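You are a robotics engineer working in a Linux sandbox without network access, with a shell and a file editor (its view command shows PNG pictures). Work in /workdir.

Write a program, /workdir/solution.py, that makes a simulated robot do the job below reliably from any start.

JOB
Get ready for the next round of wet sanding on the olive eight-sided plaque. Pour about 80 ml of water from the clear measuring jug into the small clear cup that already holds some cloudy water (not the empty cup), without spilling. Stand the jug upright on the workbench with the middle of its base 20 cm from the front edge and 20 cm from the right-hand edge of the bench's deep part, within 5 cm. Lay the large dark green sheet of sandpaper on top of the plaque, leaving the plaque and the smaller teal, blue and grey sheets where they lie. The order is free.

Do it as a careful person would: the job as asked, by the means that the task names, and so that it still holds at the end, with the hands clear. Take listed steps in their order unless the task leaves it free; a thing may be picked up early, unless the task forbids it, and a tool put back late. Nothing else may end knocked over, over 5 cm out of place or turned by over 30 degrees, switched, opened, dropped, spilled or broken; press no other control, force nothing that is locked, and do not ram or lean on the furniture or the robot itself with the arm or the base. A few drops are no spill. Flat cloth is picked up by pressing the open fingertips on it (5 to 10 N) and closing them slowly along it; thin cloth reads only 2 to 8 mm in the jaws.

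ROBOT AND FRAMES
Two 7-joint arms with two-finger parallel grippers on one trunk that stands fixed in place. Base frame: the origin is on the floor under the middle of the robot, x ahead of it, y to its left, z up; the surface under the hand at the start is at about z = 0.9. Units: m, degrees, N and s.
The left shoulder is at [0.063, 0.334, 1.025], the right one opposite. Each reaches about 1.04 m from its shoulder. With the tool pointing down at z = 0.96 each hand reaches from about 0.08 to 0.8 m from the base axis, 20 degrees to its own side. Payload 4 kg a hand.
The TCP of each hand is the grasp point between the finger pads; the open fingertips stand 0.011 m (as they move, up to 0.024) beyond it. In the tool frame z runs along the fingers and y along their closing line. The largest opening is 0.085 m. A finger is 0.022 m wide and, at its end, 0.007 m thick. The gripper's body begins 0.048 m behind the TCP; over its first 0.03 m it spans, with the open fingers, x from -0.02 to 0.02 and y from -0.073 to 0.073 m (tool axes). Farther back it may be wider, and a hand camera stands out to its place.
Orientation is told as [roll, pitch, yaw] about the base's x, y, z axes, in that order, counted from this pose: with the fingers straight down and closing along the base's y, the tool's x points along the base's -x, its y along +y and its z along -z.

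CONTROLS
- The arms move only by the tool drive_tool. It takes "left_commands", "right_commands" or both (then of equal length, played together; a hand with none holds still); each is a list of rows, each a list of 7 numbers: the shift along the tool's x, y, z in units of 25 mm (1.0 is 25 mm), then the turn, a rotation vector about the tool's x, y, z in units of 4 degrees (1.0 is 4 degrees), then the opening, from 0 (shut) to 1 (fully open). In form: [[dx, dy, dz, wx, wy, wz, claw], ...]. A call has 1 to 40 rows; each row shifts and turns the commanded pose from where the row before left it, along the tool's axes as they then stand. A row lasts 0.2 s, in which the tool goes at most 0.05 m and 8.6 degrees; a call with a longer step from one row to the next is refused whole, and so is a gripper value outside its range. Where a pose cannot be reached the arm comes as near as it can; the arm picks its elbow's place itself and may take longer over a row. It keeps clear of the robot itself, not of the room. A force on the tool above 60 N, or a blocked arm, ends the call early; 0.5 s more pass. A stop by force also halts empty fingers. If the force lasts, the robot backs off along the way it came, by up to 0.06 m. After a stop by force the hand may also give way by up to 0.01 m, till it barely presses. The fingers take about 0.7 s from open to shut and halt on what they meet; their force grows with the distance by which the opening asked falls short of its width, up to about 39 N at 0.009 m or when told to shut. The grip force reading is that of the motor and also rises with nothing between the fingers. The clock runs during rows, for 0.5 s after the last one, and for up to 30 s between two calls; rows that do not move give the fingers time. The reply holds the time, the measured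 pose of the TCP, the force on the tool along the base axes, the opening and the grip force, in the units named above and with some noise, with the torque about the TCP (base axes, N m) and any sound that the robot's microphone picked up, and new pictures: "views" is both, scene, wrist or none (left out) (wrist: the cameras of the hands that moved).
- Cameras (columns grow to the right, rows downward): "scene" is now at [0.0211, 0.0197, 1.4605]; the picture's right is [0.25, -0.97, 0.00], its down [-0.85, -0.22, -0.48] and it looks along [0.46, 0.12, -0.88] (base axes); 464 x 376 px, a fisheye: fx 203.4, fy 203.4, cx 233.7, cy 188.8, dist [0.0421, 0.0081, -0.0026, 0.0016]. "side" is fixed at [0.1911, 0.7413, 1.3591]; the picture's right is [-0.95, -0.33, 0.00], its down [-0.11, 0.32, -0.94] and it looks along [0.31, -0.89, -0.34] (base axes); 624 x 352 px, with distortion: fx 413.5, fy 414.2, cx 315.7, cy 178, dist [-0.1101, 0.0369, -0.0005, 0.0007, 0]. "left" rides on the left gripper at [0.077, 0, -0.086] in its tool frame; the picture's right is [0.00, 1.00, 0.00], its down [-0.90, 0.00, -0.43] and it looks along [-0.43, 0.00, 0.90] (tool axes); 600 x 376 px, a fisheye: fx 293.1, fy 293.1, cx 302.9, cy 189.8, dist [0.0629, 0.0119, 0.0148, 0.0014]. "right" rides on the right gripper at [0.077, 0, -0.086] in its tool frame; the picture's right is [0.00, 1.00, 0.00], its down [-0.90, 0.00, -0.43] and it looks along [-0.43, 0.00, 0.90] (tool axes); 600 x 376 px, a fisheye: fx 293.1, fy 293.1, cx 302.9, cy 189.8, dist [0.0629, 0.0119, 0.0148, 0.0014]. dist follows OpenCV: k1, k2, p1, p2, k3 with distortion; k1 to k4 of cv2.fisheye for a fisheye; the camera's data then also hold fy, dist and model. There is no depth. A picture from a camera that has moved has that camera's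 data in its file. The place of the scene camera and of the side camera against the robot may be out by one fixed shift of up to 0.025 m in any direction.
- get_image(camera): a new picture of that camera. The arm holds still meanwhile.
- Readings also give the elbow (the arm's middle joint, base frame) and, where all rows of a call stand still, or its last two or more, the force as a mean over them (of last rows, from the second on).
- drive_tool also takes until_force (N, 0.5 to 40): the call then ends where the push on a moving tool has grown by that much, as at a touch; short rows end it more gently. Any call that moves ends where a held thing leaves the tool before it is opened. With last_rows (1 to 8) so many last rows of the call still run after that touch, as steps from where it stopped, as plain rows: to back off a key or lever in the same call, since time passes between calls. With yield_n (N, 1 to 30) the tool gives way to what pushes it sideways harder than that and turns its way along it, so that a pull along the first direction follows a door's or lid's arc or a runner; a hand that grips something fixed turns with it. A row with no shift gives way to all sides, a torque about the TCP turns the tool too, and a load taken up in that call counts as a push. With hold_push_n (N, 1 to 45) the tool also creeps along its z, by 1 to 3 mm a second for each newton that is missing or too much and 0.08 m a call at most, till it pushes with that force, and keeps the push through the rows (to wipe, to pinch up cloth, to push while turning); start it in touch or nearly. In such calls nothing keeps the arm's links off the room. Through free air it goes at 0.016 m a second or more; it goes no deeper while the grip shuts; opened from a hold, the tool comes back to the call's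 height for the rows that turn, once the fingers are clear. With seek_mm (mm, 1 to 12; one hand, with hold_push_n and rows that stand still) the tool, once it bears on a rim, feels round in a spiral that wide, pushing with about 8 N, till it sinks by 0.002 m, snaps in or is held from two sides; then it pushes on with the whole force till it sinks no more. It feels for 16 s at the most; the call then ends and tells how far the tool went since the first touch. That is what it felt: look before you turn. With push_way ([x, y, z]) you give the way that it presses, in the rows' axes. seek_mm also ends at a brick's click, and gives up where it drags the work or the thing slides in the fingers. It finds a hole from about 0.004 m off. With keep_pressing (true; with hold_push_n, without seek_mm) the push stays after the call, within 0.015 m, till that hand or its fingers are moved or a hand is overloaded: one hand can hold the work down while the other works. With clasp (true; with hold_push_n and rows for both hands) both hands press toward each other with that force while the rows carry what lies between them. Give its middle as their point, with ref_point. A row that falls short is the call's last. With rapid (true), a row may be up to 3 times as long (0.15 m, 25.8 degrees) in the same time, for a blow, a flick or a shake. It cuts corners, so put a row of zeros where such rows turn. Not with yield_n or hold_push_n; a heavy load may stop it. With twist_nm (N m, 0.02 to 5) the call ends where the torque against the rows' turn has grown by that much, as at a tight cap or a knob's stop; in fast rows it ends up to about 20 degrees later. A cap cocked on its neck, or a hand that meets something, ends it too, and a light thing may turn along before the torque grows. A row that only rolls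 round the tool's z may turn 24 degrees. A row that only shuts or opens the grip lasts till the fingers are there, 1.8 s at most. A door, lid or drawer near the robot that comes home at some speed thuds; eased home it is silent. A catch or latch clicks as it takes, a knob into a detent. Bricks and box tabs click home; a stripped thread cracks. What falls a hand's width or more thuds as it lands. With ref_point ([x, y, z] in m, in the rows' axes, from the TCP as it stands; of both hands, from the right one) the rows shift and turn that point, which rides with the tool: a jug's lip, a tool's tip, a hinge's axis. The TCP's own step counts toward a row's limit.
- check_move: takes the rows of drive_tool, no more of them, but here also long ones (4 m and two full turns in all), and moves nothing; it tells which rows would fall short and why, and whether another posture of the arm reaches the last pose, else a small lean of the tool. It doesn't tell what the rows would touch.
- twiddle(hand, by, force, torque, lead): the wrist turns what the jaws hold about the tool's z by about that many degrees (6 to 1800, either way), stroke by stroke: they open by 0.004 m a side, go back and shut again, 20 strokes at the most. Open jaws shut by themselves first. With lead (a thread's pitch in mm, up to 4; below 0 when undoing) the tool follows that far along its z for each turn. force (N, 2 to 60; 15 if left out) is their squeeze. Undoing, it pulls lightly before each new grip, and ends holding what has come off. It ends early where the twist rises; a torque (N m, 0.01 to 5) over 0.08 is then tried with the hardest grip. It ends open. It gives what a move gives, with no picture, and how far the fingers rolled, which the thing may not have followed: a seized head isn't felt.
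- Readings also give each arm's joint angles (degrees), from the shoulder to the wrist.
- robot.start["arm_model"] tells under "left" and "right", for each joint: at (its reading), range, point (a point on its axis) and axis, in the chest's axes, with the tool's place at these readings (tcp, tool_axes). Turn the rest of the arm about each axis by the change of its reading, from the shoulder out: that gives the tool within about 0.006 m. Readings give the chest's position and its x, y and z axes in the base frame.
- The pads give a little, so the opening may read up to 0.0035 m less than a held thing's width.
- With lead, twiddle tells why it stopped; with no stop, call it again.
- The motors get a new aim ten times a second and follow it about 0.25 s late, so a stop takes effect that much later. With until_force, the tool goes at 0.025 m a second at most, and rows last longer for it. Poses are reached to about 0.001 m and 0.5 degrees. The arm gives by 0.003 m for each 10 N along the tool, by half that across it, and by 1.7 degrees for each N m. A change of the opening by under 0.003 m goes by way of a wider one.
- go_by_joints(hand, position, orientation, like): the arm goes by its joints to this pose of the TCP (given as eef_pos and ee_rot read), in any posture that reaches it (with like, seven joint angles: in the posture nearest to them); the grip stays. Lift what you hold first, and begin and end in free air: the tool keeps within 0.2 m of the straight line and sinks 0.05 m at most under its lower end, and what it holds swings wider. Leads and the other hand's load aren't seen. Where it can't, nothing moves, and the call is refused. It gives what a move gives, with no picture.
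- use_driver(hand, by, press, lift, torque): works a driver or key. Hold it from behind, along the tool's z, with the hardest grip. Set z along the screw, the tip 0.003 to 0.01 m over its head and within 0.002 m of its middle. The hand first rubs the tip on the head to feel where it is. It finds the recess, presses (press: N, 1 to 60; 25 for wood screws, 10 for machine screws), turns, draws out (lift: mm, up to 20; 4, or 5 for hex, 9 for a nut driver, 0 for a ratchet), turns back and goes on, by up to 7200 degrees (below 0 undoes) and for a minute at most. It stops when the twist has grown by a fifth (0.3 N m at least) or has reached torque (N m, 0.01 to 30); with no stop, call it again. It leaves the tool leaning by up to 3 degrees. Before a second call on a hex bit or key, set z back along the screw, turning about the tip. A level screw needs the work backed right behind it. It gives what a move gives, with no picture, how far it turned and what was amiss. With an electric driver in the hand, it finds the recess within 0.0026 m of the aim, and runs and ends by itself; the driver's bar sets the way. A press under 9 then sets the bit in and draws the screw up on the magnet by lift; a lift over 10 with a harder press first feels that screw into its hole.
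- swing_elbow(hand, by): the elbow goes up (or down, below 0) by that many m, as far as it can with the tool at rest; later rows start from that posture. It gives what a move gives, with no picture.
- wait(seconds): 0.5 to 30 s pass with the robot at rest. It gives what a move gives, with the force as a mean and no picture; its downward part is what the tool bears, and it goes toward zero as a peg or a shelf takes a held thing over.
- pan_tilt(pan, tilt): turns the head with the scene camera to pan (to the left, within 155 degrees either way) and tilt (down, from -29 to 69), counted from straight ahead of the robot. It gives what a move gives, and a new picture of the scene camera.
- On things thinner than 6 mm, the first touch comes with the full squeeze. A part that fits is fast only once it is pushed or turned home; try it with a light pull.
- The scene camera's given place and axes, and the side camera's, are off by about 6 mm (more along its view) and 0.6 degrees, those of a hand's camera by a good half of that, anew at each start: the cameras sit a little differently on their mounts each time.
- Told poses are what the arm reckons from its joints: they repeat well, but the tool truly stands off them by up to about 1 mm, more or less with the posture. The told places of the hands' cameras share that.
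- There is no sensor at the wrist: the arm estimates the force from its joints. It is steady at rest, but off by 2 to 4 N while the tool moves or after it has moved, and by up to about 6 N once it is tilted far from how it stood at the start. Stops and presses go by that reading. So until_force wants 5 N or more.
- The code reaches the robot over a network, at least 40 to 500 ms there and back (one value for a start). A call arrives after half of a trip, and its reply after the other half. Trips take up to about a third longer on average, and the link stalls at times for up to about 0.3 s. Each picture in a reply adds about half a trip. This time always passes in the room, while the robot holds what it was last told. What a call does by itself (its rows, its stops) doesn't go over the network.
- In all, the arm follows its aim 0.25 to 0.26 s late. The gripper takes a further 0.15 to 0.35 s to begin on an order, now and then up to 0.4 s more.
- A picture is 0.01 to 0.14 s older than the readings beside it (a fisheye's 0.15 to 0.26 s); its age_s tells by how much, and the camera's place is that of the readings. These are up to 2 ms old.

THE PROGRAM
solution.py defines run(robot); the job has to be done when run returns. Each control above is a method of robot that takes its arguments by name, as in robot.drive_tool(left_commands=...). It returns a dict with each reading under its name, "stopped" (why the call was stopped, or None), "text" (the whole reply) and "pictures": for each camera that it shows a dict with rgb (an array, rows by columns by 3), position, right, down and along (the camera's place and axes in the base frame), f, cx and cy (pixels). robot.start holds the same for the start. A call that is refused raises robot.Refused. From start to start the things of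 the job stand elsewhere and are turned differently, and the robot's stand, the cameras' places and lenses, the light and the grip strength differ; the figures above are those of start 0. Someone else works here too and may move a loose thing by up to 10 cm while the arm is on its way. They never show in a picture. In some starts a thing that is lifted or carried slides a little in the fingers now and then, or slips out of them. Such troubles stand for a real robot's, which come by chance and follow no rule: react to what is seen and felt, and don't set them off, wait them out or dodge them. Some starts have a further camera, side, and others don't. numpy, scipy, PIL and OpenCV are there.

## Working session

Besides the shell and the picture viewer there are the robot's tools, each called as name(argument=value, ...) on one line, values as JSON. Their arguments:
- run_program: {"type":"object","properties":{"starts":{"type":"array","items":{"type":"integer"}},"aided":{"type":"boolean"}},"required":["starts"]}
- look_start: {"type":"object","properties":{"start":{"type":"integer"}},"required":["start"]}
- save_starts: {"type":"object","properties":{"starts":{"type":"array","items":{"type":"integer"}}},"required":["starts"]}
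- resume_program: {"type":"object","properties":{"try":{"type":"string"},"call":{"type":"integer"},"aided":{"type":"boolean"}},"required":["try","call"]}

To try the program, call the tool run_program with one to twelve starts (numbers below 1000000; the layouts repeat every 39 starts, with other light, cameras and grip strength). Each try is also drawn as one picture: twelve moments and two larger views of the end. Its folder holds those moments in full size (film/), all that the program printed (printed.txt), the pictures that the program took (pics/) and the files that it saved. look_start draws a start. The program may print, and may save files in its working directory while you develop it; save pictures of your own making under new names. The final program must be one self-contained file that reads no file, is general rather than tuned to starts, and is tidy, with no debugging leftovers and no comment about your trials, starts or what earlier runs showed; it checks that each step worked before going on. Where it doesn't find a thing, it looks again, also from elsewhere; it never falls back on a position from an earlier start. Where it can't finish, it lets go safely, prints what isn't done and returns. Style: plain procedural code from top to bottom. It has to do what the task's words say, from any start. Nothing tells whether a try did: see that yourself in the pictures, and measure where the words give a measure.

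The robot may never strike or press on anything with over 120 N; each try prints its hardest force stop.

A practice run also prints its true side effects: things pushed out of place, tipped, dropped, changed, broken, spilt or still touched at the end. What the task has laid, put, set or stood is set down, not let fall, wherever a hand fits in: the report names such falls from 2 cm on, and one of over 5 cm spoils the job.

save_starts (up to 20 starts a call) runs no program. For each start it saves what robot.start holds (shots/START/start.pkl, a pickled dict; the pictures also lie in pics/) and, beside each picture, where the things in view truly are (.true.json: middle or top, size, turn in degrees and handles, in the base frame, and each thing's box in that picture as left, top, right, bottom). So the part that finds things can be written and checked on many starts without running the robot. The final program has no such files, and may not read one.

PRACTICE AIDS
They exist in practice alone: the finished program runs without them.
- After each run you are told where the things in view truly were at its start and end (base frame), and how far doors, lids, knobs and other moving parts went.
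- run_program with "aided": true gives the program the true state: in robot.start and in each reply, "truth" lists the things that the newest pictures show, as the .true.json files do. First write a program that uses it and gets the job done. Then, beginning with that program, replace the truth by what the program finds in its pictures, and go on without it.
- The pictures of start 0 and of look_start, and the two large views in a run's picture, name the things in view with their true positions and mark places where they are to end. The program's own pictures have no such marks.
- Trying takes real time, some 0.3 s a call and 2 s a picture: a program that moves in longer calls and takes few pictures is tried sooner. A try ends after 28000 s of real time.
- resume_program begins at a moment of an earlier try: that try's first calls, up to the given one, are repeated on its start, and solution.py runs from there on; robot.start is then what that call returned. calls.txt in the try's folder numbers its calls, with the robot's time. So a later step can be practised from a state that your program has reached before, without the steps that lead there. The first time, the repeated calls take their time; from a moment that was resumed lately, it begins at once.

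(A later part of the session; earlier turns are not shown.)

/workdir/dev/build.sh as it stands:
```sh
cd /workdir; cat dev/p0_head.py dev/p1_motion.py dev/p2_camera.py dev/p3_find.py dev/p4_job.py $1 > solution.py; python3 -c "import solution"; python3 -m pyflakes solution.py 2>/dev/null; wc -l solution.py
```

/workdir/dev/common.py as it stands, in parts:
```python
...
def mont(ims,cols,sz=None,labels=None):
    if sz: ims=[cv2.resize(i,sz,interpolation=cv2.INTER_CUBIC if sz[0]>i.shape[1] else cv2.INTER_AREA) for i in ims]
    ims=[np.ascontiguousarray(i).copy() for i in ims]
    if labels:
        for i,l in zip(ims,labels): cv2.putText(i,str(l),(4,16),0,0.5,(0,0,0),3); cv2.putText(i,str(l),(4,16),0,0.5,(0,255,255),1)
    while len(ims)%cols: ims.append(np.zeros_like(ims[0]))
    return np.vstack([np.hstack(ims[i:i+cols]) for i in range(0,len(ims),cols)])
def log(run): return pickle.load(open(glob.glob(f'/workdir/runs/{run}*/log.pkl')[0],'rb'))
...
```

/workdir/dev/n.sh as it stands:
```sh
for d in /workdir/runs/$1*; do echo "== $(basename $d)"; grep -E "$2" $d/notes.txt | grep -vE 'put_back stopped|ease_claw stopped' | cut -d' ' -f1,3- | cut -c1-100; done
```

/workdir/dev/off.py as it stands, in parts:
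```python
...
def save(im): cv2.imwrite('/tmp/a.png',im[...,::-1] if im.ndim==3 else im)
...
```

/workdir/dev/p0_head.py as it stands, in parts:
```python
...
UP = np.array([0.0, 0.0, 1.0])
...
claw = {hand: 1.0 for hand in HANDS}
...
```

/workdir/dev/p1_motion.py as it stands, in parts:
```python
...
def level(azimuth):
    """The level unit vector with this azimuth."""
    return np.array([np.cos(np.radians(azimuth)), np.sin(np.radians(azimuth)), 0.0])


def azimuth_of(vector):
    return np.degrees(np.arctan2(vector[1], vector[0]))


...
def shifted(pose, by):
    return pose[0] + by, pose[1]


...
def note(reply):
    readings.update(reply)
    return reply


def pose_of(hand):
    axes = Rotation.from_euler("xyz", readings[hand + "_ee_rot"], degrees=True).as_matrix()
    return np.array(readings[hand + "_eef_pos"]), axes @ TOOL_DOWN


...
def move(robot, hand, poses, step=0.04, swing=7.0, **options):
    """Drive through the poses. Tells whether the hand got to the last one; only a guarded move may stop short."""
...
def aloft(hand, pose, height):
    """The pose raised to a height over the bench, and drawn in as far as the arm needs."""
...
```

run_program(starts=[117,118,120,123,124,125,126,127,130,131,132], aided=false)

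```text
start 117: the program ran to its end; ended at 337 s after 150 calls; force stops 0; side effects: none; picture: runs/019_start117/film.png
truly, at the start (base frame, m): measuring jug middle [0.357, -0.041, 0.962], turned -82.0 degrees; clear plastic water cup middle [0.754, -0.068, 0.936], turned -131.0 degrees; workbench top [0.59, 0.463, 0.9], turned -90.0 degrees; dark green eight-hundred-grit sandpaper middle [0.72, -0.346, 0.902], its own corners [[0.703, -0.264, 0.905], [0.641, -0.374, 0.904], [0.735, -0.424, 0.9], [0.801, -0.313, 0.9]], 100% lying open; green resin and wood plaque middle [0.665, 0.14, 0.907], turned 35.0 degrees; dark slate three-twenty-grit sandpaper middle [0.684, -0.251, 0.901], its own corners [[0.638, -0.217, 0.902], [0.659, -0.303, 0.9], [0.732, -0.28, 0.901], [0.708, -0.203, 0.902]], 100% lying open; worn teal two-forty-grit sandpaper middle [0.711, -0.249, 0.9], its own corners [[0.658, -0.217, 0.9], [0.692, -0.302, 0.9], [0.759, -0.281, 0.9], [0.729, -0.197, 0.9]], 100% lying open; olive sandpaper scrap middle [0.715, -0.233, 0.901], its own corners [[0.705, -0.206, 0.902], [0.722, -0.262, 0.901], [0.733, -0.248, 0.901], [0.733, -0.248, 0.901]], 100% lying open
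truly, at the end (base frame, m): measuring jug middle [0.446, 0.007, 0.962], turned -20.0 degrees; clear plastic water cup middle [0.754, -0.068, 0.936], turned -131.0 degrees; workbench top [0.59, 0.463, 0.9], turned -90.0 degrees; dark green eight-hundred-grit sandpaper middle [0.668, 0.142, 0.916], its own corners [[0.675, 0.226, 0.918], [0.588, 0.134, 0.915], [0.661, 0.066, 0.917], [0.755, 0.151, 0.913]], 100% lying open; green resin and wood plaque middle [0.666, 0.14, 0.907], turned 35.0 degrees; lid middle [0.727, -0.611, 1.048], turned 98.0 degrees; lid middle [0.78, -0.535, 1.048], turned 98.0 degrees; tub of white pearl powder middle [0.727, -0.611, 1.035], turned 98.0 degrees; lid middle [0.723, -0.609, 1.018], turned 51.0 degrees; tub of cream glow powder middle [0.78, -0.535, 1.035], turned 98.0 degrees; lid middle [0.782, -0.535, 1.018], turned 51.0 degrees; empty clear tub middle [0.723, -0.609, 1.005], turned 51.0 degrees; dark slate three-twenty-grit sandpaper middle [0.682, -0.25, 0.901], its own corners [[0.639, -0.213, 0.902], [0.654, -0.3, 0.901], [0.728, -0.282, 0.901], [0.709, -0.204, 0.902]], 100% lying open; lid middle [0.725, -0.609, 0.988], turned 4.0 degrees; empty clear tub middle [0.782, -0.535, 1.005], turned 51.0 degrees; lid middle [0.782, -0.536, 0.988], turned 4.0 degrees
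truly, parts that move: blue scale tare button slides from 0 (shut) to 2 (open) mm: -0 at the start, -0 to -0 on the way, -0 at the end; pink scale power button slides from 0 (shut) to 2 (open) mm: -0 at the start, -0 to -0 on the way, -0 at the end

start 118: the program ran to its end; ended at 415 s after 180 calls; force stops 0; side effects: none; picture: runs/019_start118/film.png
truly, at the start (base frame, m): measuring jug middle [0.613, 0.118, 0.962], turned -144.0 degrees; clear plastic water cup middle [0.665, -0.136, 0.936], turned -25.0 degrees; workbench top [0.59, 0.462, 0.9], turned -90.0 degrees; dark green eight-hundred-grit sandpaper middle [0.719, -0.347, 0.902], its own corners [[0.703, -0.264, 0.905], [0.641, -0.375, 0.904], [0.735, -0.424, 0.9], [0.801, -0.313, 0.9]], 100% lying open; green resin and wood plaque middle [0.781, 0.329, 0.907], turned 48.0 degrees
truly, at the end (base frame, m): measuring jug middle [0.439, 0.005, 0.962], turned -17.0 degrees; clear plastic water cup middle [0.665, -0.136, 0.936], turned -25.0 degrees; workbench top [0.59, 0.462, 0.9], turned -90.0 degrees; dark green eight-hundred-grit sandpaper middle [0.78, 0.327, 0.919], its own corners [[0.763, 0.409, 0.92], [0.708, 0.296, 0.928], [0.792, 0.254, 0.934], [0.861, 0.359, 0.915]], 100% lying open; green resin and wood plaque middle [0.781, 0.329, 0.907], turned 48.0 degrees; lid middle [0.727, -0.611, 1.048], turned 98.0 degrees; lid middle [0.78, -0.536, 1.048], turned 98.0 degrees; tub of white pearl powder middle [0.727, -0.611, 1.035], turned 98.0 degrees; lid middle [0.723, -0.61, 1.018], turned 51.0 degrees; tub of cream glow powder middle [0.78, -0.536, 1.035], turned 98.0 degrees; lid middle [0.782, -0.535, 1.018], turned 51.0 degrees; empty clear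 tub middle [0.723, -0.61, 1.005], turned 51.0 degrees; dark slate three-twenty-grit sandpaper middle [0.684, -0.251, 0.901], its own corners [[0.638, -0.218, 0.902], [0.659, -0.303, 0.901], [0.732, -0.28, 0.901], [0.707, -0.203, 0.902]], 100% lying open; lid middle [0.725, -0.609, 0.988], turned 4.0 degrees; empty clear tub middle [0.782, -0.535, 1.005], turned 51.0 degrees; lid middle [0.781, -0.536, 0.988], turned 4.0 degrees
truly, parts that move: blue scale tare button slides from 0 (shut) to 2 (open) mm: -0 at the start, -0 to -0 on the way, -0 at the end; pink scale power button slides from 0 (shut) to 2 (open) mm: -0 at the start, -0 to -0 on the way, -0 at the end

start 120: the program ran to its end; ended at 421 s after 177 calls; force stops 0; side effects: none; picture: runs/019_start120/film.png
truly, at the start (base frame, m): measuring jug middle [0.527, 0.124, 0.962], turned -9.0 degrees; clear plastic water cup middle [0.751, -0.046, 0.936], turned -9.0 degrees; workbench top [0.64, 0.462, 0.9], turned -90.0 degrees; dark green eight-hundred-grit sandpaper middle [0.769, -0.347, 0.902], its own corners [[0.753, -0.264, 0.905], [0.691, -0.375, 0.904], [0.785, -0.424, 0.9], [0.851, -0.313, 0.9]], 100% lying open; green resin and wood plaque middle [0.803, 0.183, 0.907], turned 86.0 degrees
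truly, at the end (base frame, m): measuring jug middle [0.495, 0.015, 0.962], turned -14.0 degrees; clear plastic water cup middle [0.751, -0.046, 0.936], turned -9.0 degrees; workbench top [0.64, 0.462, 0.9], turned -90.0 degrees; dark green eight-hundred-grit sandpaper middle [0.805, 0.185, 0.917], its own corners [[0.861, 0.247, 0.918], [0.736, 0.228, 0.921], [0.751, 0.13, 0.916], [0.878, 0.139, 0.915]], 100% lying open; green resin and wood plaque middle [0.801, 0.183, 0.907], turned 86.0 degrees; lid middle [0.777, -0.611, 1.048], turned 98.0 degrees; tub of white pearl powder middle [0.777, -0.611, 1.035], turned 98.0 degrees; lid middle [0.773, -0.61, 1.018], turned 51.0 degrees; lid middle [0.83, -0.536, 1.048], turned 98.0 degrees; dark slate three-twenty-grit sandpaper middle [0.732, -0.25, 0.901], its own corners [[0.687, -0.215, 0.902], [0.705, -0.301, 0.901], [0.779, -0.28, 0.901], [0.757, -0.203, 0.902]], 100% lying open; tub of cream glow powder middle [0.83, -0.536, 1.035], turned 98.0 degrees; empty clear tub middle [0.773, -0.61, 1.005], turned 51.0 degrees; lid middle [0.832, -0.535, 1.018], turned 51.0 degrees; lid middle [0.775, -0.609, 0.988], turned 4.0 degrees; empty clear tub middle [0.832, -0.535, 1.005], turned 51.0 degrees; worn teal two-forty-grit sandpaper middle [0.76, -0.249, 0.9], its own corners [[0.707, -0.215, 0.9], [0.739, -0.302, 0.9], [0.806, -0.282, 0.9], [0.779, -0.197, 0.9]], 100% lying open
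truly, parts that move: blue scale tare button slides from 0 (shut) to 2 (open) mm: -0 at the start, -0 to -0 on the way, -0 at the end; pink scale power button slides from 0 (shut) to 2 (open) mm: -0 at the start, -0 to -0 on the way, -0 at the end

start 123: the program ran to its end; ended at 368 s after 173 calls; force stops 0; side effects: none; picture: runs/019_start123/film.png
truly, at the start (base frame, m): measuring jug middle [0.554, 0.013, 0.962], turned 61.0 degrees; clear plastic water cup middle [0.711, -0.029, 0.936], turned 56.0 degrees; workbench top [0.59, 0.463, 0.9], turned -90.0 degrees; dark green eight-hundred-grit sandpaper middle [0.72, -0.346, 0.902], its own corners [[0.703, -0.264, 0.905], [0.641, -0.374, 0.904], [0.735, -0.424, 0.9], [0.801, -0.313, 0.9]], 100% lying open; green resin and wood plaque middle [0.836, 0.276, 0.907], turned 113.0 degrees
truly, at the end (base frame, m): measuring jug middle [0.442, 0.01, 0.962], turned -17.0 degrees; clear plastic water cup middle [0.711, -0.029, 0.936], turned 56.0 degrees; workbench top [0.59, 0.463, 0.9], turned -90.0 degrees; dark green eight-hundred-grit sandpaper middle [0.835, 0.276, 0.917], its own corners [[0.86, 0.356, 0.921], [0.76, 0.284, 0.935], [0.809, 0.206, 0.915], [0.921, 0.265, 0.913]], 100% lying open; green resin and wood plaque middle [0.833, 0.274, 0.907], turned 113.0 degrees; lid middle [0.727, -0.611, 1.048], turned 98.0 degrees; lid middle [0.78, -0.535, 1.048], turned 98.0 degrees; tub of white pearl powder middle [0.727, -0.611, 1.035], turned 98.0 degrees; lid middle [0.723, -0.609, 1.018], turned 51.0 degrees; tub of cream glow powder middle [0.78, -0.535, 1.035], turned 98.0 degrees; lid middle [0.782, -0.535, 1.018], turned 51.0 degrees; empty clear tub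 middle [0.723, -0.609, 1.005], turned 51.0 degrees; dark slate three-twenty-grit sandpaper middle [0.684, -0.25, 0.901], its own corners [[0.637, -0.219, 0.902], [0.66, -0.304, 0.901], [0.732, -0.278, 0.901], [0.706, -0.202, 0.902]], 100% lying open; lid middle [0.725, -0.609, 0.988], turned 4.0 degrees; empty clear tub middle [0.782, -0.535, 1.005], turned 51.0 degrees; lid middle [0.782, -0.536, 0.988], turned 4.0 degrees
truly, parts that move: blue scale tare button slides from 0 (shut) to 2 (open) mm: -0 at the start, -0 to -0 on the way, -0 at the end; pink scale power button slides from 0 (shut) to 2 (open) mm: -0 at the start, -0 to -0 on the way, -0 at the end

start 124: the program ran to its end; ended at 396 s after 151 calls; force stops 0; side effects: none; picture: runs/019_start124/film.png
truly, at the start (base frame, m): measuring jug middle [0.591, -0.037, 0.962], turned 167.0 degrees; clear plastic water cup middle [0.809, -0.038, 0.936], turned 93.0 degrees; workbench top [0.64, 0.463, 0.9], turned -90.0 degrees; dark green eight-hundred-grit sandpaper middle [0.77, -0.346, 0.902], its own corners [[0.753, -0.264, 0.905], [0.691, -0.374, 0.904], [0.785, -0.424, 0.9], [0.851, -0.313, 0.9]], 100% lying open; green resin and wood plaque middle [0.785, 0.137, 0.907], turned -3.0 degrees
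truly, at the end (base frame, m): measuring jug middle [0.491, 0.005, 0.962], turned -18.0 degrees; clear plastic water cup middle [0.809, -0.038, 0.936], turned 93.0 degrees; workbench top [0.64, 0.463, 0.9], turned -90.0 degrees; dark green eight-hundred-grit sandpaper middle [0.787, 0.143, 0.917], its own corners [[0.834, 0.212, 0.919], [0.714, 0.175, 0.923], [0.741, 0.08, 0.918], [0.867, 0.108, 0.913]], 100% lying open; green resin and wood plaque middle [0.785, 0.137, 0.907], turned -3.0 degrees; lid middle [0.777, -0.611, 1.048], turned 98.0 degrees; tub of white pearl powder middle [0.777, -0.611, 1.035], turned 98.0 degrees; lid middle [0.773, -0.609, 1.018], turned 51.0 degrees; lid middle [0.83, -0.535, 1.048], turned 98.0 degrees; dark slate three-twenty-grit sandpaper middle [0.732, -0.25, 0.901], its own corners [[0.691, -0.21, 0.902], [0.7, -0.298, 0.901], [0.775, -0.285, 0.901], [0.762, -0.206, 0.902]], 100% lying open; tub of cream glow powder middle [0.83, -0.535, 1.035], turned 98.0 degrees; empty clear tub middle [0.773, -0.609, 1.005], turned 51.0 degrees; lid middle [0.832, -0.535, 1.018], turned 51.0 degrees; lid middle [0.775, -0.609, 0.988], turned 4.0 degrees; empty clear tub middle [0.832, -0.535, 1.005], turned 51.0 degrees; empty clear tub middle [0.775, -0.609, 0.974], turned 4.0 degrees
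truly, parts that move: blue scale tare button slides from 0 (shut) to 2 (open) mm: -0 at the start, -0 to -0 on the way, -0 at the end; pink scale power button slides from 0 (shut) to 2 (open) mm: -0 at the start, -0 to -0 on the way, -0 at the end

start 125: the program ran to its end; ended at 436 s after 184 calls; force stops 0; side effects: none; picture: runs/019_start125/film.png
truly, at the start (base frame, m): measuring jug middle [0.521, -0.094, 0.962], turned 170.0 degrees; clear plastic water cup middle [0.756, -0.008, 0.936], turned -36.0 degrees; workbench top [0.64, 0.462, 0.9], turned -90.0 degrees; dark green eight-hundred-grit sandpaper middle [0.769, -0.347, 0.902], its own corners [[0.753, -0.264, 0.905], [0.691, -0.375, 0.904], [0.785, -0.424, 0.9], [0.851, -0.313, 0.9]], 100% lying open; green resin and wood plaque middle [0.767, 0.268, 0.907], turned 100.0 degrees
truly, at the end (base frame, m): measuring jug middle [0.488, 0.0, 0.962], turned -22.0 degrees; clear plastic water cup middle [0.756, -0.008, 0.936], turned -36.0 degrees; workbench top [0.64, 0.462, 0.9], turned -90.0 degrees; dark green eight-hundred-grit sandpaper middle [0.767, 0.272, 0.917], its own corners [[0.803, 0.347, 0.918], [0.689, 0.293, 0.922], [0.731, 0.203, 0.916], [0.851, 0.249, 0.914]], 100% lying open; green resin and wood plaque middle [0.767, 0.269, 0.907], turned 100.0 degrees; lid middle [0.777, -0.611, 1.048], turned 98.0 degrees; tub of white pearl powder middle [0.777, -0.611, 1.035], turned 98.0 degrees; lid middle [0.773, -0.61, 1.018], turned 51.0 degrees; lid middle [0.83, -0.536, 1.048], turned 98.0 degrees; dark slate three-twenty-grit sandpaper middle [0.727, -0.246, 0.901], its own corners [[0.694, -0.2, 0.902], [0.687, -0.288, 0.901], [0.764,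 -0.288, 0.901], [0.764, -0.208, 0.902]], 100% lying open; tub of cream glow powder middle [0.83, -0.536, 1.035], turned 98.0 degrees; empty clear tub middle [0.773, -0.61, 1.005], turned 51.0 degrees; lid middle [0.832, -0.535, 1.018], turned 51.0 degrees; lid middle [0.775, -0.609, 0.988], turned 4.0 degrees; worn teal two-forty-grit sandpaper middle [0.754, -0.252, 0.9], its own corners [[0.712, -0.206, 0.9], [0.72, -0.297, 0.9], [0.79, -0.296, 0.9], [0.786, -0.207, 0.9]], 100% lying open; empty clear tub middle [0.832, -0.535, 1.005], turned 51.0 degrees
truly, parts that move: blue scale tare button slides from 0 (shut) to 2 (open) mm: -0 at the start, -0 to -0 on the way, -0 at the end; pink scale power button slides from 0 (shut) to 2 (open) mm: -0 at the start, -0 to -0 on the way, -0 at the end

start 126: the program ran to its end; ended at 347 s after 155 calls; force stops 0; side effects: none; picture: runs/019_start126/film.png
truly, at the start (base frame, m): measuring jug middle [0.366, 0.199, 0.962], turned -51.0 degrees; clear plastic water cup middle [0.668, -0.115, 0.936], turned -50.0 degrees; workbench top [0.59, 0.463, 0.9], turned -90.0 degrees; dark green eight-hundred-grit sandpaper middle [0.72, -0.346, 0.902], its own corners [[0.703, -0.264, 0.905], [0.641, -0.374, 0.904], [0.735, -0.424, 0.9], [0.801, -0.313, 0.9]], 100% lying open; green resin and wood plaque middle [0.693, 0.325, 0.907], turned 37.0 degrees
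truly, at the end (base frame, m): measuring jug middle [0.44, 0.009, 0.962], turned -14.0 degrees; clear plastic water cup middle [0.668, -0.115, 0.936], turned -51.0 degrees; workbench top [0.59, 0.463, 0.9], turned -90.0 degrees; dark green eight-hundred-grit sandpaper middle [0.697, 0.327, 0.917], its own corners [[0.695, 0.411, 0.918], [0.617, 0.311, 0.923], [0.695, 0.251, 0.928], [0.782, 0.343, 0.914]], 100% lying open; green resin and wood plaque middle [0.691, 0.322, 0.907], turned 37.0 degrees; lid middle [0.727, -0.611, 1.048], turned 98.0 degrees; lid middle [0.78, -0.535, 1.048], turned 98.0 degrees; tub of white pearl powder middle [0.727, -0.611, 1.035], turned 98.0 degrees; lid middle [0.723, -0.609, 1.018], turned 51.0 degrees; tub of cream glow powder middle [0.78, -0.535, 1.035], turned 98.0 degrees; lid middle [0.782, -0.535, 1.018], turned 51.0 degrees; empty clear tub middle [0.723, -0.609, 1.005], turned 51.0 degrees; dark slate three-twenty-grit sandpaper middle [0.684, -0.251, 0.901], its own corners [[0.638, -0.217, 0.902], [0.659, -0.303, 0.901], [0.731, -0.28, 0.901], [0.708, -0.203, 0.902]], 100% lying open; lid middle [0.725, -0.609, 0.988], turned 4.0 degrees; empty clear tub middle [0.782, -0.535, 1.005], turned 51.0 degrees; lid middle [0.782, -0.536, 0.988], turned 4.0 degrees
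truly, parts that move: blue scale tare button slides from 0 (shut) to 2 (open) mm: -0 at the start, -0 to -0 on the way, -0 at the end; pink scale power button slides from 0 (shut) to 2 (open) mm: -0 at the start, -0 to -0 on the way, -0 at the end

start 127: the program ran to its end; ended at 463 s after 197 calls; force stops 0; side effects: none; picture: runs/019_start127/film.png
truly, at the start (base frame, m): measuring jug middle [0.512, -0.068, 0.962], turned -134.0 degrees; clear plastic water cup middle [0.812, -0.054, 0.936], turned -12.0 degrees; workbench top [0.64, 0.512, 0.9], turned -90.0 degrees; dark green eight-hundred-grit sandpaper middle [0.769, -0.297, 0.902], its own corners [[0.753, -0.214, 0.905], [0.691, -0.325, 0.904], [0.785, -0.374, 0.9], [0.851, -0.263, 0.9]], 100% lying open; green resin and wood plaque middle [0.839, 0.314, 0.907], turned 138.0 degrees
truly, at the end (base frame, m): measuring jug middle [0.492, 0.056, 0.962], turned -22.0 degrees; clear plastic water cup middle [0.812, -0.054, 0.936], turned -12.0 degrees; workbench top [0.64, 0.512, 0.9], turned -90.0 degrees; dark green eight-hundred-grit sandpaper middle [0.837, 0.323, 0.918], its own corners [[0.917, 0.344, 0.921], [0.801, 0.392, 0.921], [0.763, 0.309, 0.915], [0.872, 0.244, 0.919]], 98% lying open; green resin and wood plaque middle [0.839, 0.314, 0.907], turned 138.0 degrees; lid middle [0.777, -0.561, 1.048], turned 98.0 degrees; tub of white pearl powder middle [0.777, -0.561, 1.035], turned 98.0 degrees; lid middle [0.773, -0.56, 1.018], turned 51.0 degrees; empty clear tub middle [0.773, -0.56, 1.005], turned 51.0 degrees; lid middle [0.83, -0.486, 1.048], turned 98.0 degrees; lid middle [0.775, -0.559, 0.988], turned 4.0 degrees; tub of cream glow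 powder middle [0.83, -0.486, 1.035], turned 98.0 degrees; lid middle [0.832, -0.485, 1.018], turned 51.0 degrees; empty clear tub middle [0.775, -0.559, 0.974], turned 4.0 degrees; lid middle [0.775, -0.56, 0.957], turned -43.0 degrees; empty clear tub middle [0.832, -0.485, 1.005], turned 51.0 degrees
truly, parts that move: blue scale tare button slides from 0 (shut) to 2 (open) mm: -0 at the start, -0 to -0 on the way, -0 at the end; pink scale power button slides from 0 (shut) to 2 (open) mm: -0 at the start, -0 to -0 on the way, -0 at the end

start 130: the program ran to its end; ended at 355 s after 152 calls; force stops 0; side effects: none; picture: runs/019_start130/film.png
truly, at the start (base frame, m): measuring jug middle [0.589, -0.009, 0.962], turned -11.0 degrees; clear plastic water cup middle [0.686, -0.17, 0.936], turned -56.0 degrees; workbench top [0.59, 0.413, 0.9], turned -90.0 degrees; dark green eight-hundred-grit sandpaper middle [0.72, -0.396, 0.902], its own corners [[0.703, -0.314, 0.905], [0.641, -0.424, 0.904], [0.735, -0.474, 0.9], [0.801, -0.363, 0.9]], 100% lying open; green resin and wood plaque middle [0.851, 0.237, 0.907], turned -37.0 degrees
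truly, at the end (base frame, m): measuring jug middle [0.441, -0.042, 0.962], turned -18.0 degrees; clear plastic water cup middle [0.686, -0.17, 0.936], turned -56.0 degrees; workbench top [0.59, 0.413, 0.9], turned -90.0 degrees; dark green eight-hundred-grit sandpaper middle [0.852, 0.236, 0.917], its own corners [[0.874, 0.317, 0.918], [0.772, 0.242, 0.918], [0.828, 0.162, 0.919], [0.939, 0.228, 0.916]], 100% lying open; green resin and wood plaque middle [0.85, 0.236, 0.907], turned -37.0 degrees; dark slate three-twenty-grit sandpaper middle [0.684, -0.3, 0.901], its own corners [[0.635, -0.27, 0.902], [0.662, -0.354, 0.901], [0.733, -0.326, 0.901], [0.704, -0.251, 0.902]], 100% lying open; worn teal two-forty-grit sandpaper middle [0.711, -0.298, 0.9], its own corners [[0.657, -0.267, 0.9], [0.692, -0.352, 0.9], [0.759, -0.33, 0.9], [0.728, -0.246, 0.9]], 100% lying open; blue six-sided coaster middle [0.565, 0.78, 0.905], turned -75.0 degrees; lid middle [0.78, -0.585, 1.048], turned 98.0 degrees; olive sandpaper scrap middle [0.714, -0.28, 0.901], its own corners [[0.701, -0.255, 0.902], [0.724, -0.308, 0.901], [0.734, -0.292, 0.901], [0.734, -0.292, 0.901]], 100% lying open; lid middle [0.727, -0.661, 1.048], turned 98.0 degrees; tub of cream glow powder middle [0.78, -0.585, 1.035], turned 98.0 degrees; lid middle [0.782, -0.585, 1.018], turned 51.0 degrees; tub of white pearl powder middle [0.727, -0.661, 1.035], turned 98.0 degrees; lid middle [0.723, -0.659, 1.018], turned 51.0 degrees; pink scale power button middle [0.71, 0.564, 0.929], slid to -0.0 (shut 0.0, open 0.002)
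truly, parts that move: blue scale tare button slides from 0 (shut) to 2 (open) mm: -0 at the start, -0 to -0 on the way, -0 at the end; pink scale power button slides from 0 (shut) to 2 (open) mm: -0 at the start, -0 to -0 on the way, -0 at the end

start 131: the program ran to its end; ended at 372 s after 157 calls; force stops 0; side effects: none; picture: runs/019_start131/film.png
truly, at the start (base frame, m): measuring jug middle [0.485, -0.062, 0.962], turned -134.0 degrees; clear plastic water cup middle [0.688, -0.02, 0.936], turned 95.0 degrees; workbench top [0.59, 0.462, 0.9], turned -90.0 degrees; dark green eight-hundred-grit sandpaper middle [0.719, -0.347, 0.902], its own corners [[0.703, -0.264, 0.905], [0.641, -0.375, 0.904], [0.735, -0.424, 0.9], [0.801, -0.313, 0.9]], 100% lying open; green resin and wood plaque middle [0.688, 0.305, 0.907], turned -123.0 degrees
truly, at the end (base frame, m): measuring jug middle [0.443, 0.006, 0.962], turned -17.0 degrees; clear plastic water cup middle [0.688, -0.02, 0.936], turned 95.0 degrees; workbench top [0.59, 0.462, 0.9], turned -90.0 degrees; dark green eight-hundred-grit sandpaper middle [0.687, 0.307, 0.916], its own corners [[0.661, 0.386, 0.918], [0.616, 0.269, 0.916], [0.709, 0.233, 0.917], [0.764, 0.348, 0.913]], 100% lying open; green resin and wood plaque middle [0.687, 0.301, 0.907], turned -123.0 degrees; lid middle [0.727, -0.611, 1.048], turned 98.0 degrees; lid middle [0.78, -0.536, 1.048], turned 98.0 degrees; tub of white pearl powder middle [0.727, -0.611, 1.035], turned 98.0 degrees; lid middle [0.723, -0.61, 1.018], turned 51.0 degrees; tub of cream glow powder middle [0.78, -0.536, 1.035], turned 98.0 degrees; dark slate three-twenty-grit sandpaper middle [0.671, -0.25, 0.901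], its own corners [[0.651, -0.197, 0.902], [0.622, -0.28, 0.9], [0.695, -0.3, 0.901], [0.717, -0.223, 0.902]], 100% lying open; lid middle [0.782, -0.535, 1.018], turned 51.0 degrees; empty clear tub middle [0.723, -0.61, 1.005], turned 51.0 degrees; lid middle [0.725, -0.609, 0.988], turned 4.0 degrees; empty clear tub middle [0.782, -0.535, 1.005], turned 51.0 degrees; lid middle [0.781, -0.536, 0.988], turned 4.0 degrees
truly, parts that move: blue scale tare button slides from 0 (shut) to 2 (open) mm: -0 at the start, -0 to -0 on the way, -0 at the end; pink scale power button slides from 0 (shut) to 2 (open) mm: -0 at the start, -0 to -0 on the way, -0 at the end

start 132: the program ran to its end; ended at 354 s after 156 calls; force stops 0; side effects: none; picture: runs/019_start132/film.png
truly, at the start (base frame, m): measuring jug middle [0.571, -0.065, 0.962], turned -59.0 degrees; clear plastic water cup middle [0.739, -0.07, 0.936], turned -87.0 degrees; workbench top [0.64, 0.463, 0.9], turned -90.0 degrees; dark green eight-hundred-grit sandpaper middle [0.77, -0.346, 0.902], its own corners [[0.753, -0.264, 0.905], [0.691, -0.374, 0.904], [0.785, -0.424, 0.9], [0.851, -0.313, 0.9]], 100% lying open; green resin and wood plaque middle [0.769, 0.263, 0.907], turned 113.0 degrees; dark slate three-twenty-grit sandpaper middle [0.734, -0.251, 0.901], its own corners [[0.688, -0.217, 0.902], [0.709, -0.303, 0.9], [0.782, -0.28, 0.901], [0.758, -0.203, 0.902]], 100% lying open
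truly, at the end (base frame, m): measuring jug middle [0.496, 0.01, 0.962], turned -19.0 degrees; clear plastic water cup middle [0.739, -0.07, 0.936], turned -87.0 degrees; workbench top [0.64, 0.463, 0.9], turned -90.0 degrees; dark green eight-hundred-grit sandpaper middle [0.763, 0.269, 0.918], its own corners [[0.772, 0.352, 0.919], [0.684, 0.262, 0.926], [0.75, 0.194, 0.915], [0.849, 0.274, 0.916]], 100% lying open; green resin and wood plaque middle [0.769, 0.263, 0.907], turned 113.0 degrees; lid middle [0.777, -0.611, 1.048], turned 98.0 degrees; tub of white pearl powder middle [0.777, -0.611, 1.035], turned 98.0 degrees; lid middle [0.773, -0.609, 1.018], turned 51.0 degrees; lid middle [0.83, -0.535, 1.048], turned 98.0 degrees; dark slate three-twenty-grit sandpaper middle [0.734, -0.25, 0.901], its own corners [[0.686, -0.219, 0.902], [0.712, -0.304, 0.901], [0.783, -0.277, 0.901], [0.755, -0.201, 0.902]], 100% lying open; tub of cream glow powder middle [0.83, -0.535, 1.035], turned 98.0 degrees; empty clear tub middle [0.773, -0.609, 1.005], turned 51.0 degrees; lid middle [0.832, -0.535, 1.018], turned 51.0 degrees; lid middle [0.775, -0.609, 0.988], turned 4.0 degrees; empty clear tub middle [0.832, -0.535, 1.005], turned 51.0 degrees; empty clear tub middle [0.775, -0.609, 0.974], turned 4.0 degrees
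truly, parts that move: blue scale tare button slides from 0 (shut) to 2 (open) mm: -0 at the start, -0 to -0 on the way, -0 at the end; pink scale power button slides from 0 (shut) to 2 (open) mm: -0 at the start, -0 to -0 on the way, -0 at the end
```

```bash
cd /workdir; sh dev/n.sh 019 '!|pours|pinch|laid'; cat runs/019*/printed.txt
```

```text
== 019_start117
125 pinch right in 62 z-1.00 w1.7
136 laid right in 406 lean 25
150 pours [ 66.4 131.9 146.2] = 79.8 cpu 15
== 019_start118
46 !STOP stand_jug:carry_by_rim stopped in row 5 (left hand): the force on the tool changed by as mu
130 pinch right in 62 z-1.00 w1.7
139 laid right in 149 lean 25
154 pinch left in 148 z-1.00 w1.7
155 !REFUSED carry_sheet:travel go_by_joints it found no way there; nothing moved
165 laid left in 418 lean 25
179 pours [ 65.1  75.8 114.7 149.1] = 84.0 cpu 17
== 019_start120
149 pinch right in 62 z-1.00 w1.5
160 laid right in 6 lean 45
177 pours [ 65.3  95.2 132.8 133.  135.9 138.5 151.8] = 86.5 cpu 16
== 019_start123
123 pinch right in 62 z-1.00 w1.6
132 laid right in 149 lean 25
147 pinch left in 152 z-1.00 w1.6
148 !REFUSED carry_sheet:travel go_by_joints it found no way there; nothing moved
158 laid left in 34 lean 25
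172 pours [ 65.5 119.4 148.2] = 82.7 cpu 17
== 019_start124
126 pinch right in 62 z-1.00 w1.5
137 laid right in 370 lean 30
151 pours [ 64.6 129.3 144. ] = 79.5 cpu 16
== 019_start125
45 !STOP stand_jug:carry_by_rim stopped in row 5 (right hand): the force on the tool changed by as m
73 !slid None w9.9 
159 pinch right in 62 z-1.00 w1.5
170 laid right in 22 lean 40
184 pours [ 66.7 127.1 145.7] = 79.0 cpu 17
== 019_start126
46 !STOP stand_jug:carry_by_rim stopped in row 5 (left hand): the force on the tool changed by as mu
130 pinch right in 62 z-1.00 w1.5
141 laid right in 410 lean 35
155 pours [ 66.7  86.1 129.1 148.8] = 82.1 cpu 15
== 019_start127
93 !REFUSED pour:travel go_by_joints it found no way there; nothing moved
147 pinch right in 62 z-1.00 w1.6
156 laid right in 57 lean 5
171 pinch left in 66 z-1.00 w1.6
182 laid left in 328 lean 25
196 pours [ 64.7 111.5 141.1] = 76.4 cpu 18
== 019_start130
125 pinch right in 62 z-1.00 w1.7
136 laid right in 396 lean 45
148 !GBJ right [ 39.  -1.   0. 102.  -0.  53.   0.] [ 18.  -0. -20. 102.  -1.  53.   2.]
152 pours [ 65.5 128.5 144.4] = 78.9 cpu 17
== 019_start131
125 pinch right in 62 z-1.00 w1.7
130 !plaque moved
143 laid right in 428 lean 35
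157 pours [ 65.4 123.2 146.6] = 81.2 cpu 16
== 019_start132
131 pinch right in 62 z-1.00 w1.6
142 laid right in 34 lean 40
156 pours [ 65.4  94.9 128.1 150.1] = 84.7 cpu 16
```

```bash
cd /workdir && cat > dev/small.py <<'E'
import sys,glob,pickle,numpy as np,os
def pose(t):
    c=np.array(t['own_corners'])[:,:2]; return c
def diff(a,b):
    A=(a-a.mean(0))@[1,1j]; B=(b-b.mean(0))@[1,1j]
    return np.degrees(np.angle((B*A.conj()).sum())),1000*np.linalg.norm(b.mean(0)-a.mean(0))
if __name__=='__main__':
  for d in sorted(sum([glob.glob(f'/workdir/runs/{a}*') for a in sys.argv[1:]],[])):
    if not os.path.exists(d+'/log.pkl'): continue
    L=pickle.load(open(d+'/log.pkl','rb')); F={};E={}
    for t,r in L:
        for x in r.get('truth',[]):
            if 'sandpaper' in x['name'] and 'dark green' not in x['name']:
                F.setdefault(x['name'],pose(x)); E[x['name']]=pose(x)
    print(os.path.basename(d),'; '.join('%s %.0fd %.0fmm'%(n.split()[1],*diff(F[n],E[n])) for n in sorted(F)))
E
python3 dev/small.py 014 016 018; python3 - <<'E'
import pickle
L=pickle.load(open('/workdir/runs/018_start98/log.pkl','rb'));F={}
for t,r in L:
    for x in r.get('truth',[]):
        if 'sandpaper' in x['name']: F.setdefault(x['name'],x['own_corners'])
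for k,v in F.items(): print(k,v)
E
sed -n 116,131p runs/019_start131/calls.txt | cut -c1-150; ls runs/019_start131/pics | tail -30 | grep png
```

```text
014_start58 fifteen-hundred-grit 0d 0mm; shiny -0d 0mm; blue 0d 0mm; slate 0d 0mm; four-hundred-grit -0d 0mm; twelve-hundred-grit -0d 0mm; sandpaper 2d 1mm; teal 0d 1mm
014_start67 fifteen-hundred-grit 0d 0mm; shiny -0d 0mm; blue 0d 0mm; slate 0d 0mm; four-hundred-grit 0d 0mm; twelve-hundred-grit 0d 0mm; sandpaper -0d 0mm; teal 0d 0mm
014_start68 fifteen-hundred-grit 0d 0mm; shiny -0d 0mm; blue 0d 0mm; slate 5d 1mm; four-hundred-grit -0d 0mm; twelve-hundred-grit 0d 0mm; sandpaper 6d 4mm; teal 0d 1mm
014_start69 fifteen-hundred-grit 0d 0mm; shiny -0d 0mm; blue 0d 0mm; slate -8d 2mm; four-hundred-grit -0d 0mm; twelve-hundred-grit -0d 0mm; sandpaper -1d 3mm; teal -2d 1mm
014_start70 fifteen-hundred-grit 0d 0mm; shiny 0d 0mm; blue 0d 0mm; slate 1d 1mm; four-hundred-grit 0d 0mm; twelve-hundred-grit 0d 0mm; sandpaper 2d 1mm; teal -0d 1mm
014_start72 fifteen-hundred-grit 0d 0mm; shiny 0d 0mm; blue 0d 0mm; slate 8d 3mm; four-hundred-grit 0d 0mm; twelve-hundred-grit 0d 0mm; sandpaper 4d 7mm; teal 2d 2mm
016_start64 fifteen-hundred-grit 0d 0mm; shiny -0d 0mm; blue 0d 0mm; slate 46d 17mm; four-hundred-grit 0d 0mm; twelve-hundred-grit 0d 0mm; sandpaper 43d 56mm; teal 15d 18mm
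016_start65 fifteen-hundred-grit 0d 0mm; shiny -0d 0mm; blue 0d 0mm; slate 9d 3mm; four-hundred-grit -0d 0mm; twelve-hundred-grit -0d 0mm; sandpaper 38d 22mm; teal 2d 3mm
016_start77 fifteen-hundred-grit 0d 0mm; shiny -0d 0mm; blue 0d 0mm; slate -0d 3mm; four-hundred-grit -0d 0mm; twelve-hundred-grit -0d 0mm; sandpaper 1d 4mm; teal -1d 3mm
018_start110 fifteen-hundred-grit 0d 0mm; shiny 0d 0mm; blue 0d 0mm; slate -4d 2mm; four-hundred-grit 0d 0mm; twelve-hundred-grit 0d 0mm; sandpaper -1d 1mm; teal -2d 1mm
018_start113 fifteen-hundred-grit 0d 0mm; shiny -0d 0mm; blue 0d 0mm; slate 14d 3mm; four-hundred-grit 0d 0mm; twelve-hundred-grit 0d 0mm; sandpaper 18d 12mm; teal 1d 2mm
018_start115 fifteen-hundred-grit 0d 0mm; shiny -0d 0mm; blue 0d 0mm; slate -5d 2mm; four-hundred-grit 0d 0mm; twelve-hundred-grit 0d 0mm; sandpaper -3d 2mm; teal -0d 1mm
018_start80 fifteen-hundred-grit 0d 0mm; shiny -0d 0mm; blue 0d 0mm; slate 4d 1mm; four-hundred-grit -0d 0mm; twelve-hundred-grit -0d 0mm; sandpaper 7d 4mm; teal 1d 1mm
018_start82 fifteen-hundred-grit 0d 0mm; shiny -0d 0mm; blue 0d 0mm; slate 3d 0mm; four-hundred-grit 0d 0mm; twelve-hundred-grit 0d 0mm; sandpaper 5d 3mm; teal 0d 0mm
018_start83 fifteen-hundred-grit 0d 0mm; shiny -0d 0mm; blue 0d 0mm; slate 0d 0mm; four-hundred-grit -0d 0mm; twelve-hundred-grit -0d 0mm; sandpaper 2d 0mm; teal 0d 0mm
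018_start89 fifteen-hundred-grit 0d 0mm; shiny 0d 0mm; blue 0d 0mm; slate 3d 0mm; four-hundred-grit 0d 0mm; twelve-hundred-grit 0d 0mm; sandpaper 4d 2mm; teal -0d 0mm
018_start98 fifteen-hundred-grit 0d 0mm; shiny -0d 0mm; blue 0d 0mm; slate -0d 0mm; four-hundred-grit -0d 0mm; twelve-hundred-grit -0d 0mm; sandpaper 1d 1mm; teal -0d 0mm
dark green eight-hundred-grit sandpaper [[0.703, -0.264, 0.905], [0.641, -0.375, 0.904], [0.735, -0.424, 0.9], [0.801, -0.313, 0.9]]
dark slate three-twenty-grit sandpaper [[0.638, -0.217, 0.902], [0.659, -0.303, 0.9], [0.731, -0.28, 0.901], [0.708, -0.203, 0.902]]
worn teal two-forty-grit sandpaper [[0.658, -0.217, 0.9], [0.692, -0.302, 0.9], [0.759, -0.281, 0.9], [0.729, -0.197, 0.9]]
olive sandpaper scrap [[0.705, -0.207, 0.902], [0.722, -0.262, 0.901], [0.733, -0.248, 0.901], [0.733, -0.248, 0.901]]
curled shiny blue two-thousand-grit sandpaper [[0.806, -0.215, 0.903], [0.86, -0.275, 0.9], [0.86, -0.275, 0.9], [0.907, -0.12, 0.905]]
narrow twelve-hundred-grit sandpaper strip [[0.813, -0.001, 0.902], [0.831, -0.028, 0.901], [0.902, -0.004, 0.902], [0.906, 0.015, 0.903]]
grey four-hundred-grit sandpaper [[0.826, 0.062, 0.9], [0.825, -0.032, 0.9], [0.901, -0.054, 0.9], [0.916, 0.048, 0.9]]
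black fifteen-hundred-grit sandpaper [[0.819, 0.061, 0.901], [0.814, -0.007, 0.901], [0.936, -0.029, 0.901], [0.93, 0.069, 0.901]]
dark blue thousand-grit sandpaper [[0.845, 0.06, 0.902], [0.809, 0.001, 0.902], [0.909, -0.005, 0.902], [0.946, 0.066, 0.904]]
116 276.6 s drive_tool
117 281.8 s go_by_joints
118 283.4 s drive_tool
119 284.7 s wait
120 285.0 s get_image
121 286.6 s drive_tool
122 289.5 s drive_tool
123 299.1 s drive_tool
124 300.1 s drive_tool
125 302.2 s drive_tool
126 304.4 s drive_tool
127 308.5 s go_by_joints
128 310.6 s drive_tool
129 311.9 s wait
130 312.2 s get_image
131 314.5 s drive_tool
096_left.png
100_left.png
103_right.png
107_left.png
110_right.png
114_left.png
130_right.png
135_left.png
140_right.png
146_right.png
157_right.png
163_left.png
178_left.png
181_left.png
186_right.png
```

```bash
cd /workdir && cat > /tmp/v2.py <<'E'
exec(open('/workdir/dev/off.py').read())
L=log('019_start131')
ims=[]
for i,(t,r) in enumerate(L):
    if 112<=i<=130:
        print(i,t,r['call'],np.round(r['right_eef_pos'],3),np.round(r['right_ee_rot']),r['right_width'],list(r['pictures']))
        if 'right' in r['pictures']: ims.append(r['pictures']['right']['rgb'])
save(mont(ims[:2],2,(900,564)))
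E
python3 /tmp/v2.py
```

```text
112 park:travel go_by_joints [ 0.479 -0.392  1.185] [ -0.  25. 172.] 0.0853 []
113 locate:travel go_by_joints [ 0.62  -0.343  1.1  ] [  0.  43. 179.] 0.0853 []
114 lay_sheet:locate wait [ 0.62  -0.343  1.1  ] [  0.  44. 179.] 0.0853 []
115 lay_sheet:locate get_image [ 0.62  -0.343  1.1  ] [  0.  44. 179.] 0.0853 ['right']
116 pinch_sheet:set_claw drive_tool [ 0.62  -0.343  1.1  ] [  0.  44. 179.] 0.0424 []
117 pinch_sheet:travel go_by_joints [ 0.665 -0.395  1.1  ] [  0.   0. 152.] 0.0424 []
118 pinch_sheet:travel drive_tool [ 0.692 -0.397  0.963] [  0.   0. 152.] 0.0424 []
119 lay_sheet:pinch_sheet wait [ 0.692 -0.397  0.963] [  0.   0. 152.] 0.0424 []
120 lay_sheet:pinch_sheet get_image [ 0.692 -0.397  0.963] [  0.   0. 152.] 0.0424 ['right']
121 lay_sheet:pinch_sheet drive_tool [ 0.692 -0.398  0.935] [ -0.  -0. 152.] 0.0424 []
122 pinch_sheet:touch_down drive_tool [ 0.693 -0.398  0.923] [  0.  -0. 152.] 0.0424 []
123 pinch_sheet:ease_claw drive_tool [ 0.703 -0.38   0.926] [  0.  -0. 152.] 0.0017 []
124 ease_claw:set_claw drive_tool [ 0.703 -0.38   0.926] [  0.  -0. 152.] 0.0017 []
125 lay_sheet:pinch_sheet drive_tool [ 0.706 -0.372  0.962] [  0.  -0. 152.] 0.0017 []
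126 carry_sheet:travel drive_tool [ 0.603 -0.366  1.17 ] [  0.  -0. 152.] 0.0017 []
127 carry_sheet:travel go_by_joints [0.599 0.188 1.17 ] [-35.  -0. 158.] 0.0017 []
128 carry_sheet:travel drive_tool [0.666 0.253 0.988] [-35.   0. 158.] 0.0017 []
129 carry_sheet:plaque_is_in_place wait [0.665 0.253 0.988] [-35.   0. 158.] 0.0017 []
130 carry_sheet:plaque_is_in_place get_image [0.665 0.253 0.988] [-35.   0. 158.] 0.0017 ['right']
```

View /tmp/a.png

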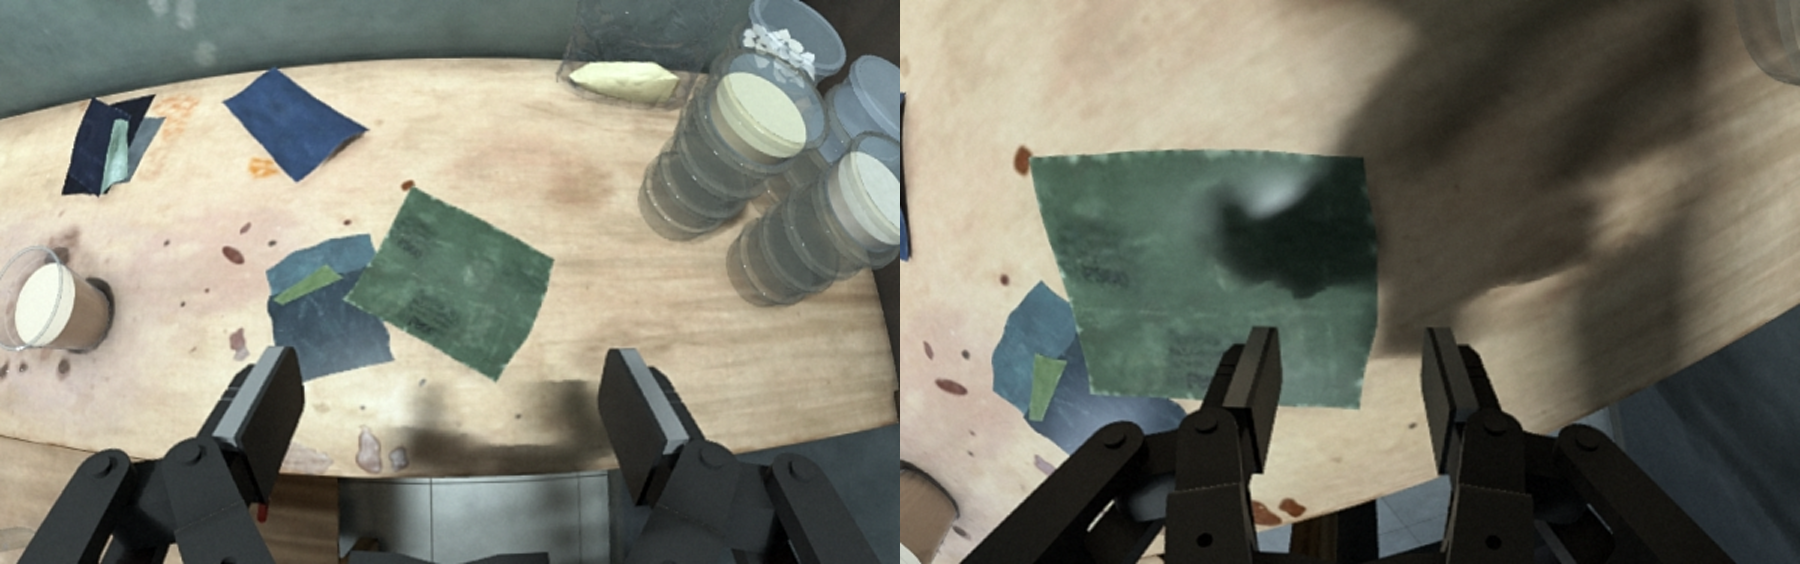

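```bash
cd /workdir && cat > dev/x3.py <<'E'

def run(robot):
    note(robot.start); claw['right']=0.0
    def rep(tag):
        robot.wait(seconds=0.5); r=robot.get_image(camera='right'); s=tag+' '+str(np.round(pose_of('right')[0],3))
        for t in r['truth']:
            if 'slate' in t['name']: c=np.array(t['own_corners']); s+=' slate %.0f'%azimuth_of(c[1]-c[0])
        for t in r['truth']:
            if 'dark green' in t['name']: s+=' '+str(t['own_corners'])
        print(s)
    rep('pinched'); inward=62
    move(robot,'right',[shifted(pose_of('right'),0.04*UP+0.008*level(inward))],step=0.008); rep('up4')
    a=pose_of('right'); b=aloft('right',a,0.27)
    for s in (0.1,0.2,0.3,0.45,1):
        move(robot,'right',[(a[0]+s*(b[0]-a[0]),a[1])]); rep('s%.2f'%s)
E
sh dev/build.sh dev/x3.py
```

```text
962 solution.py
```

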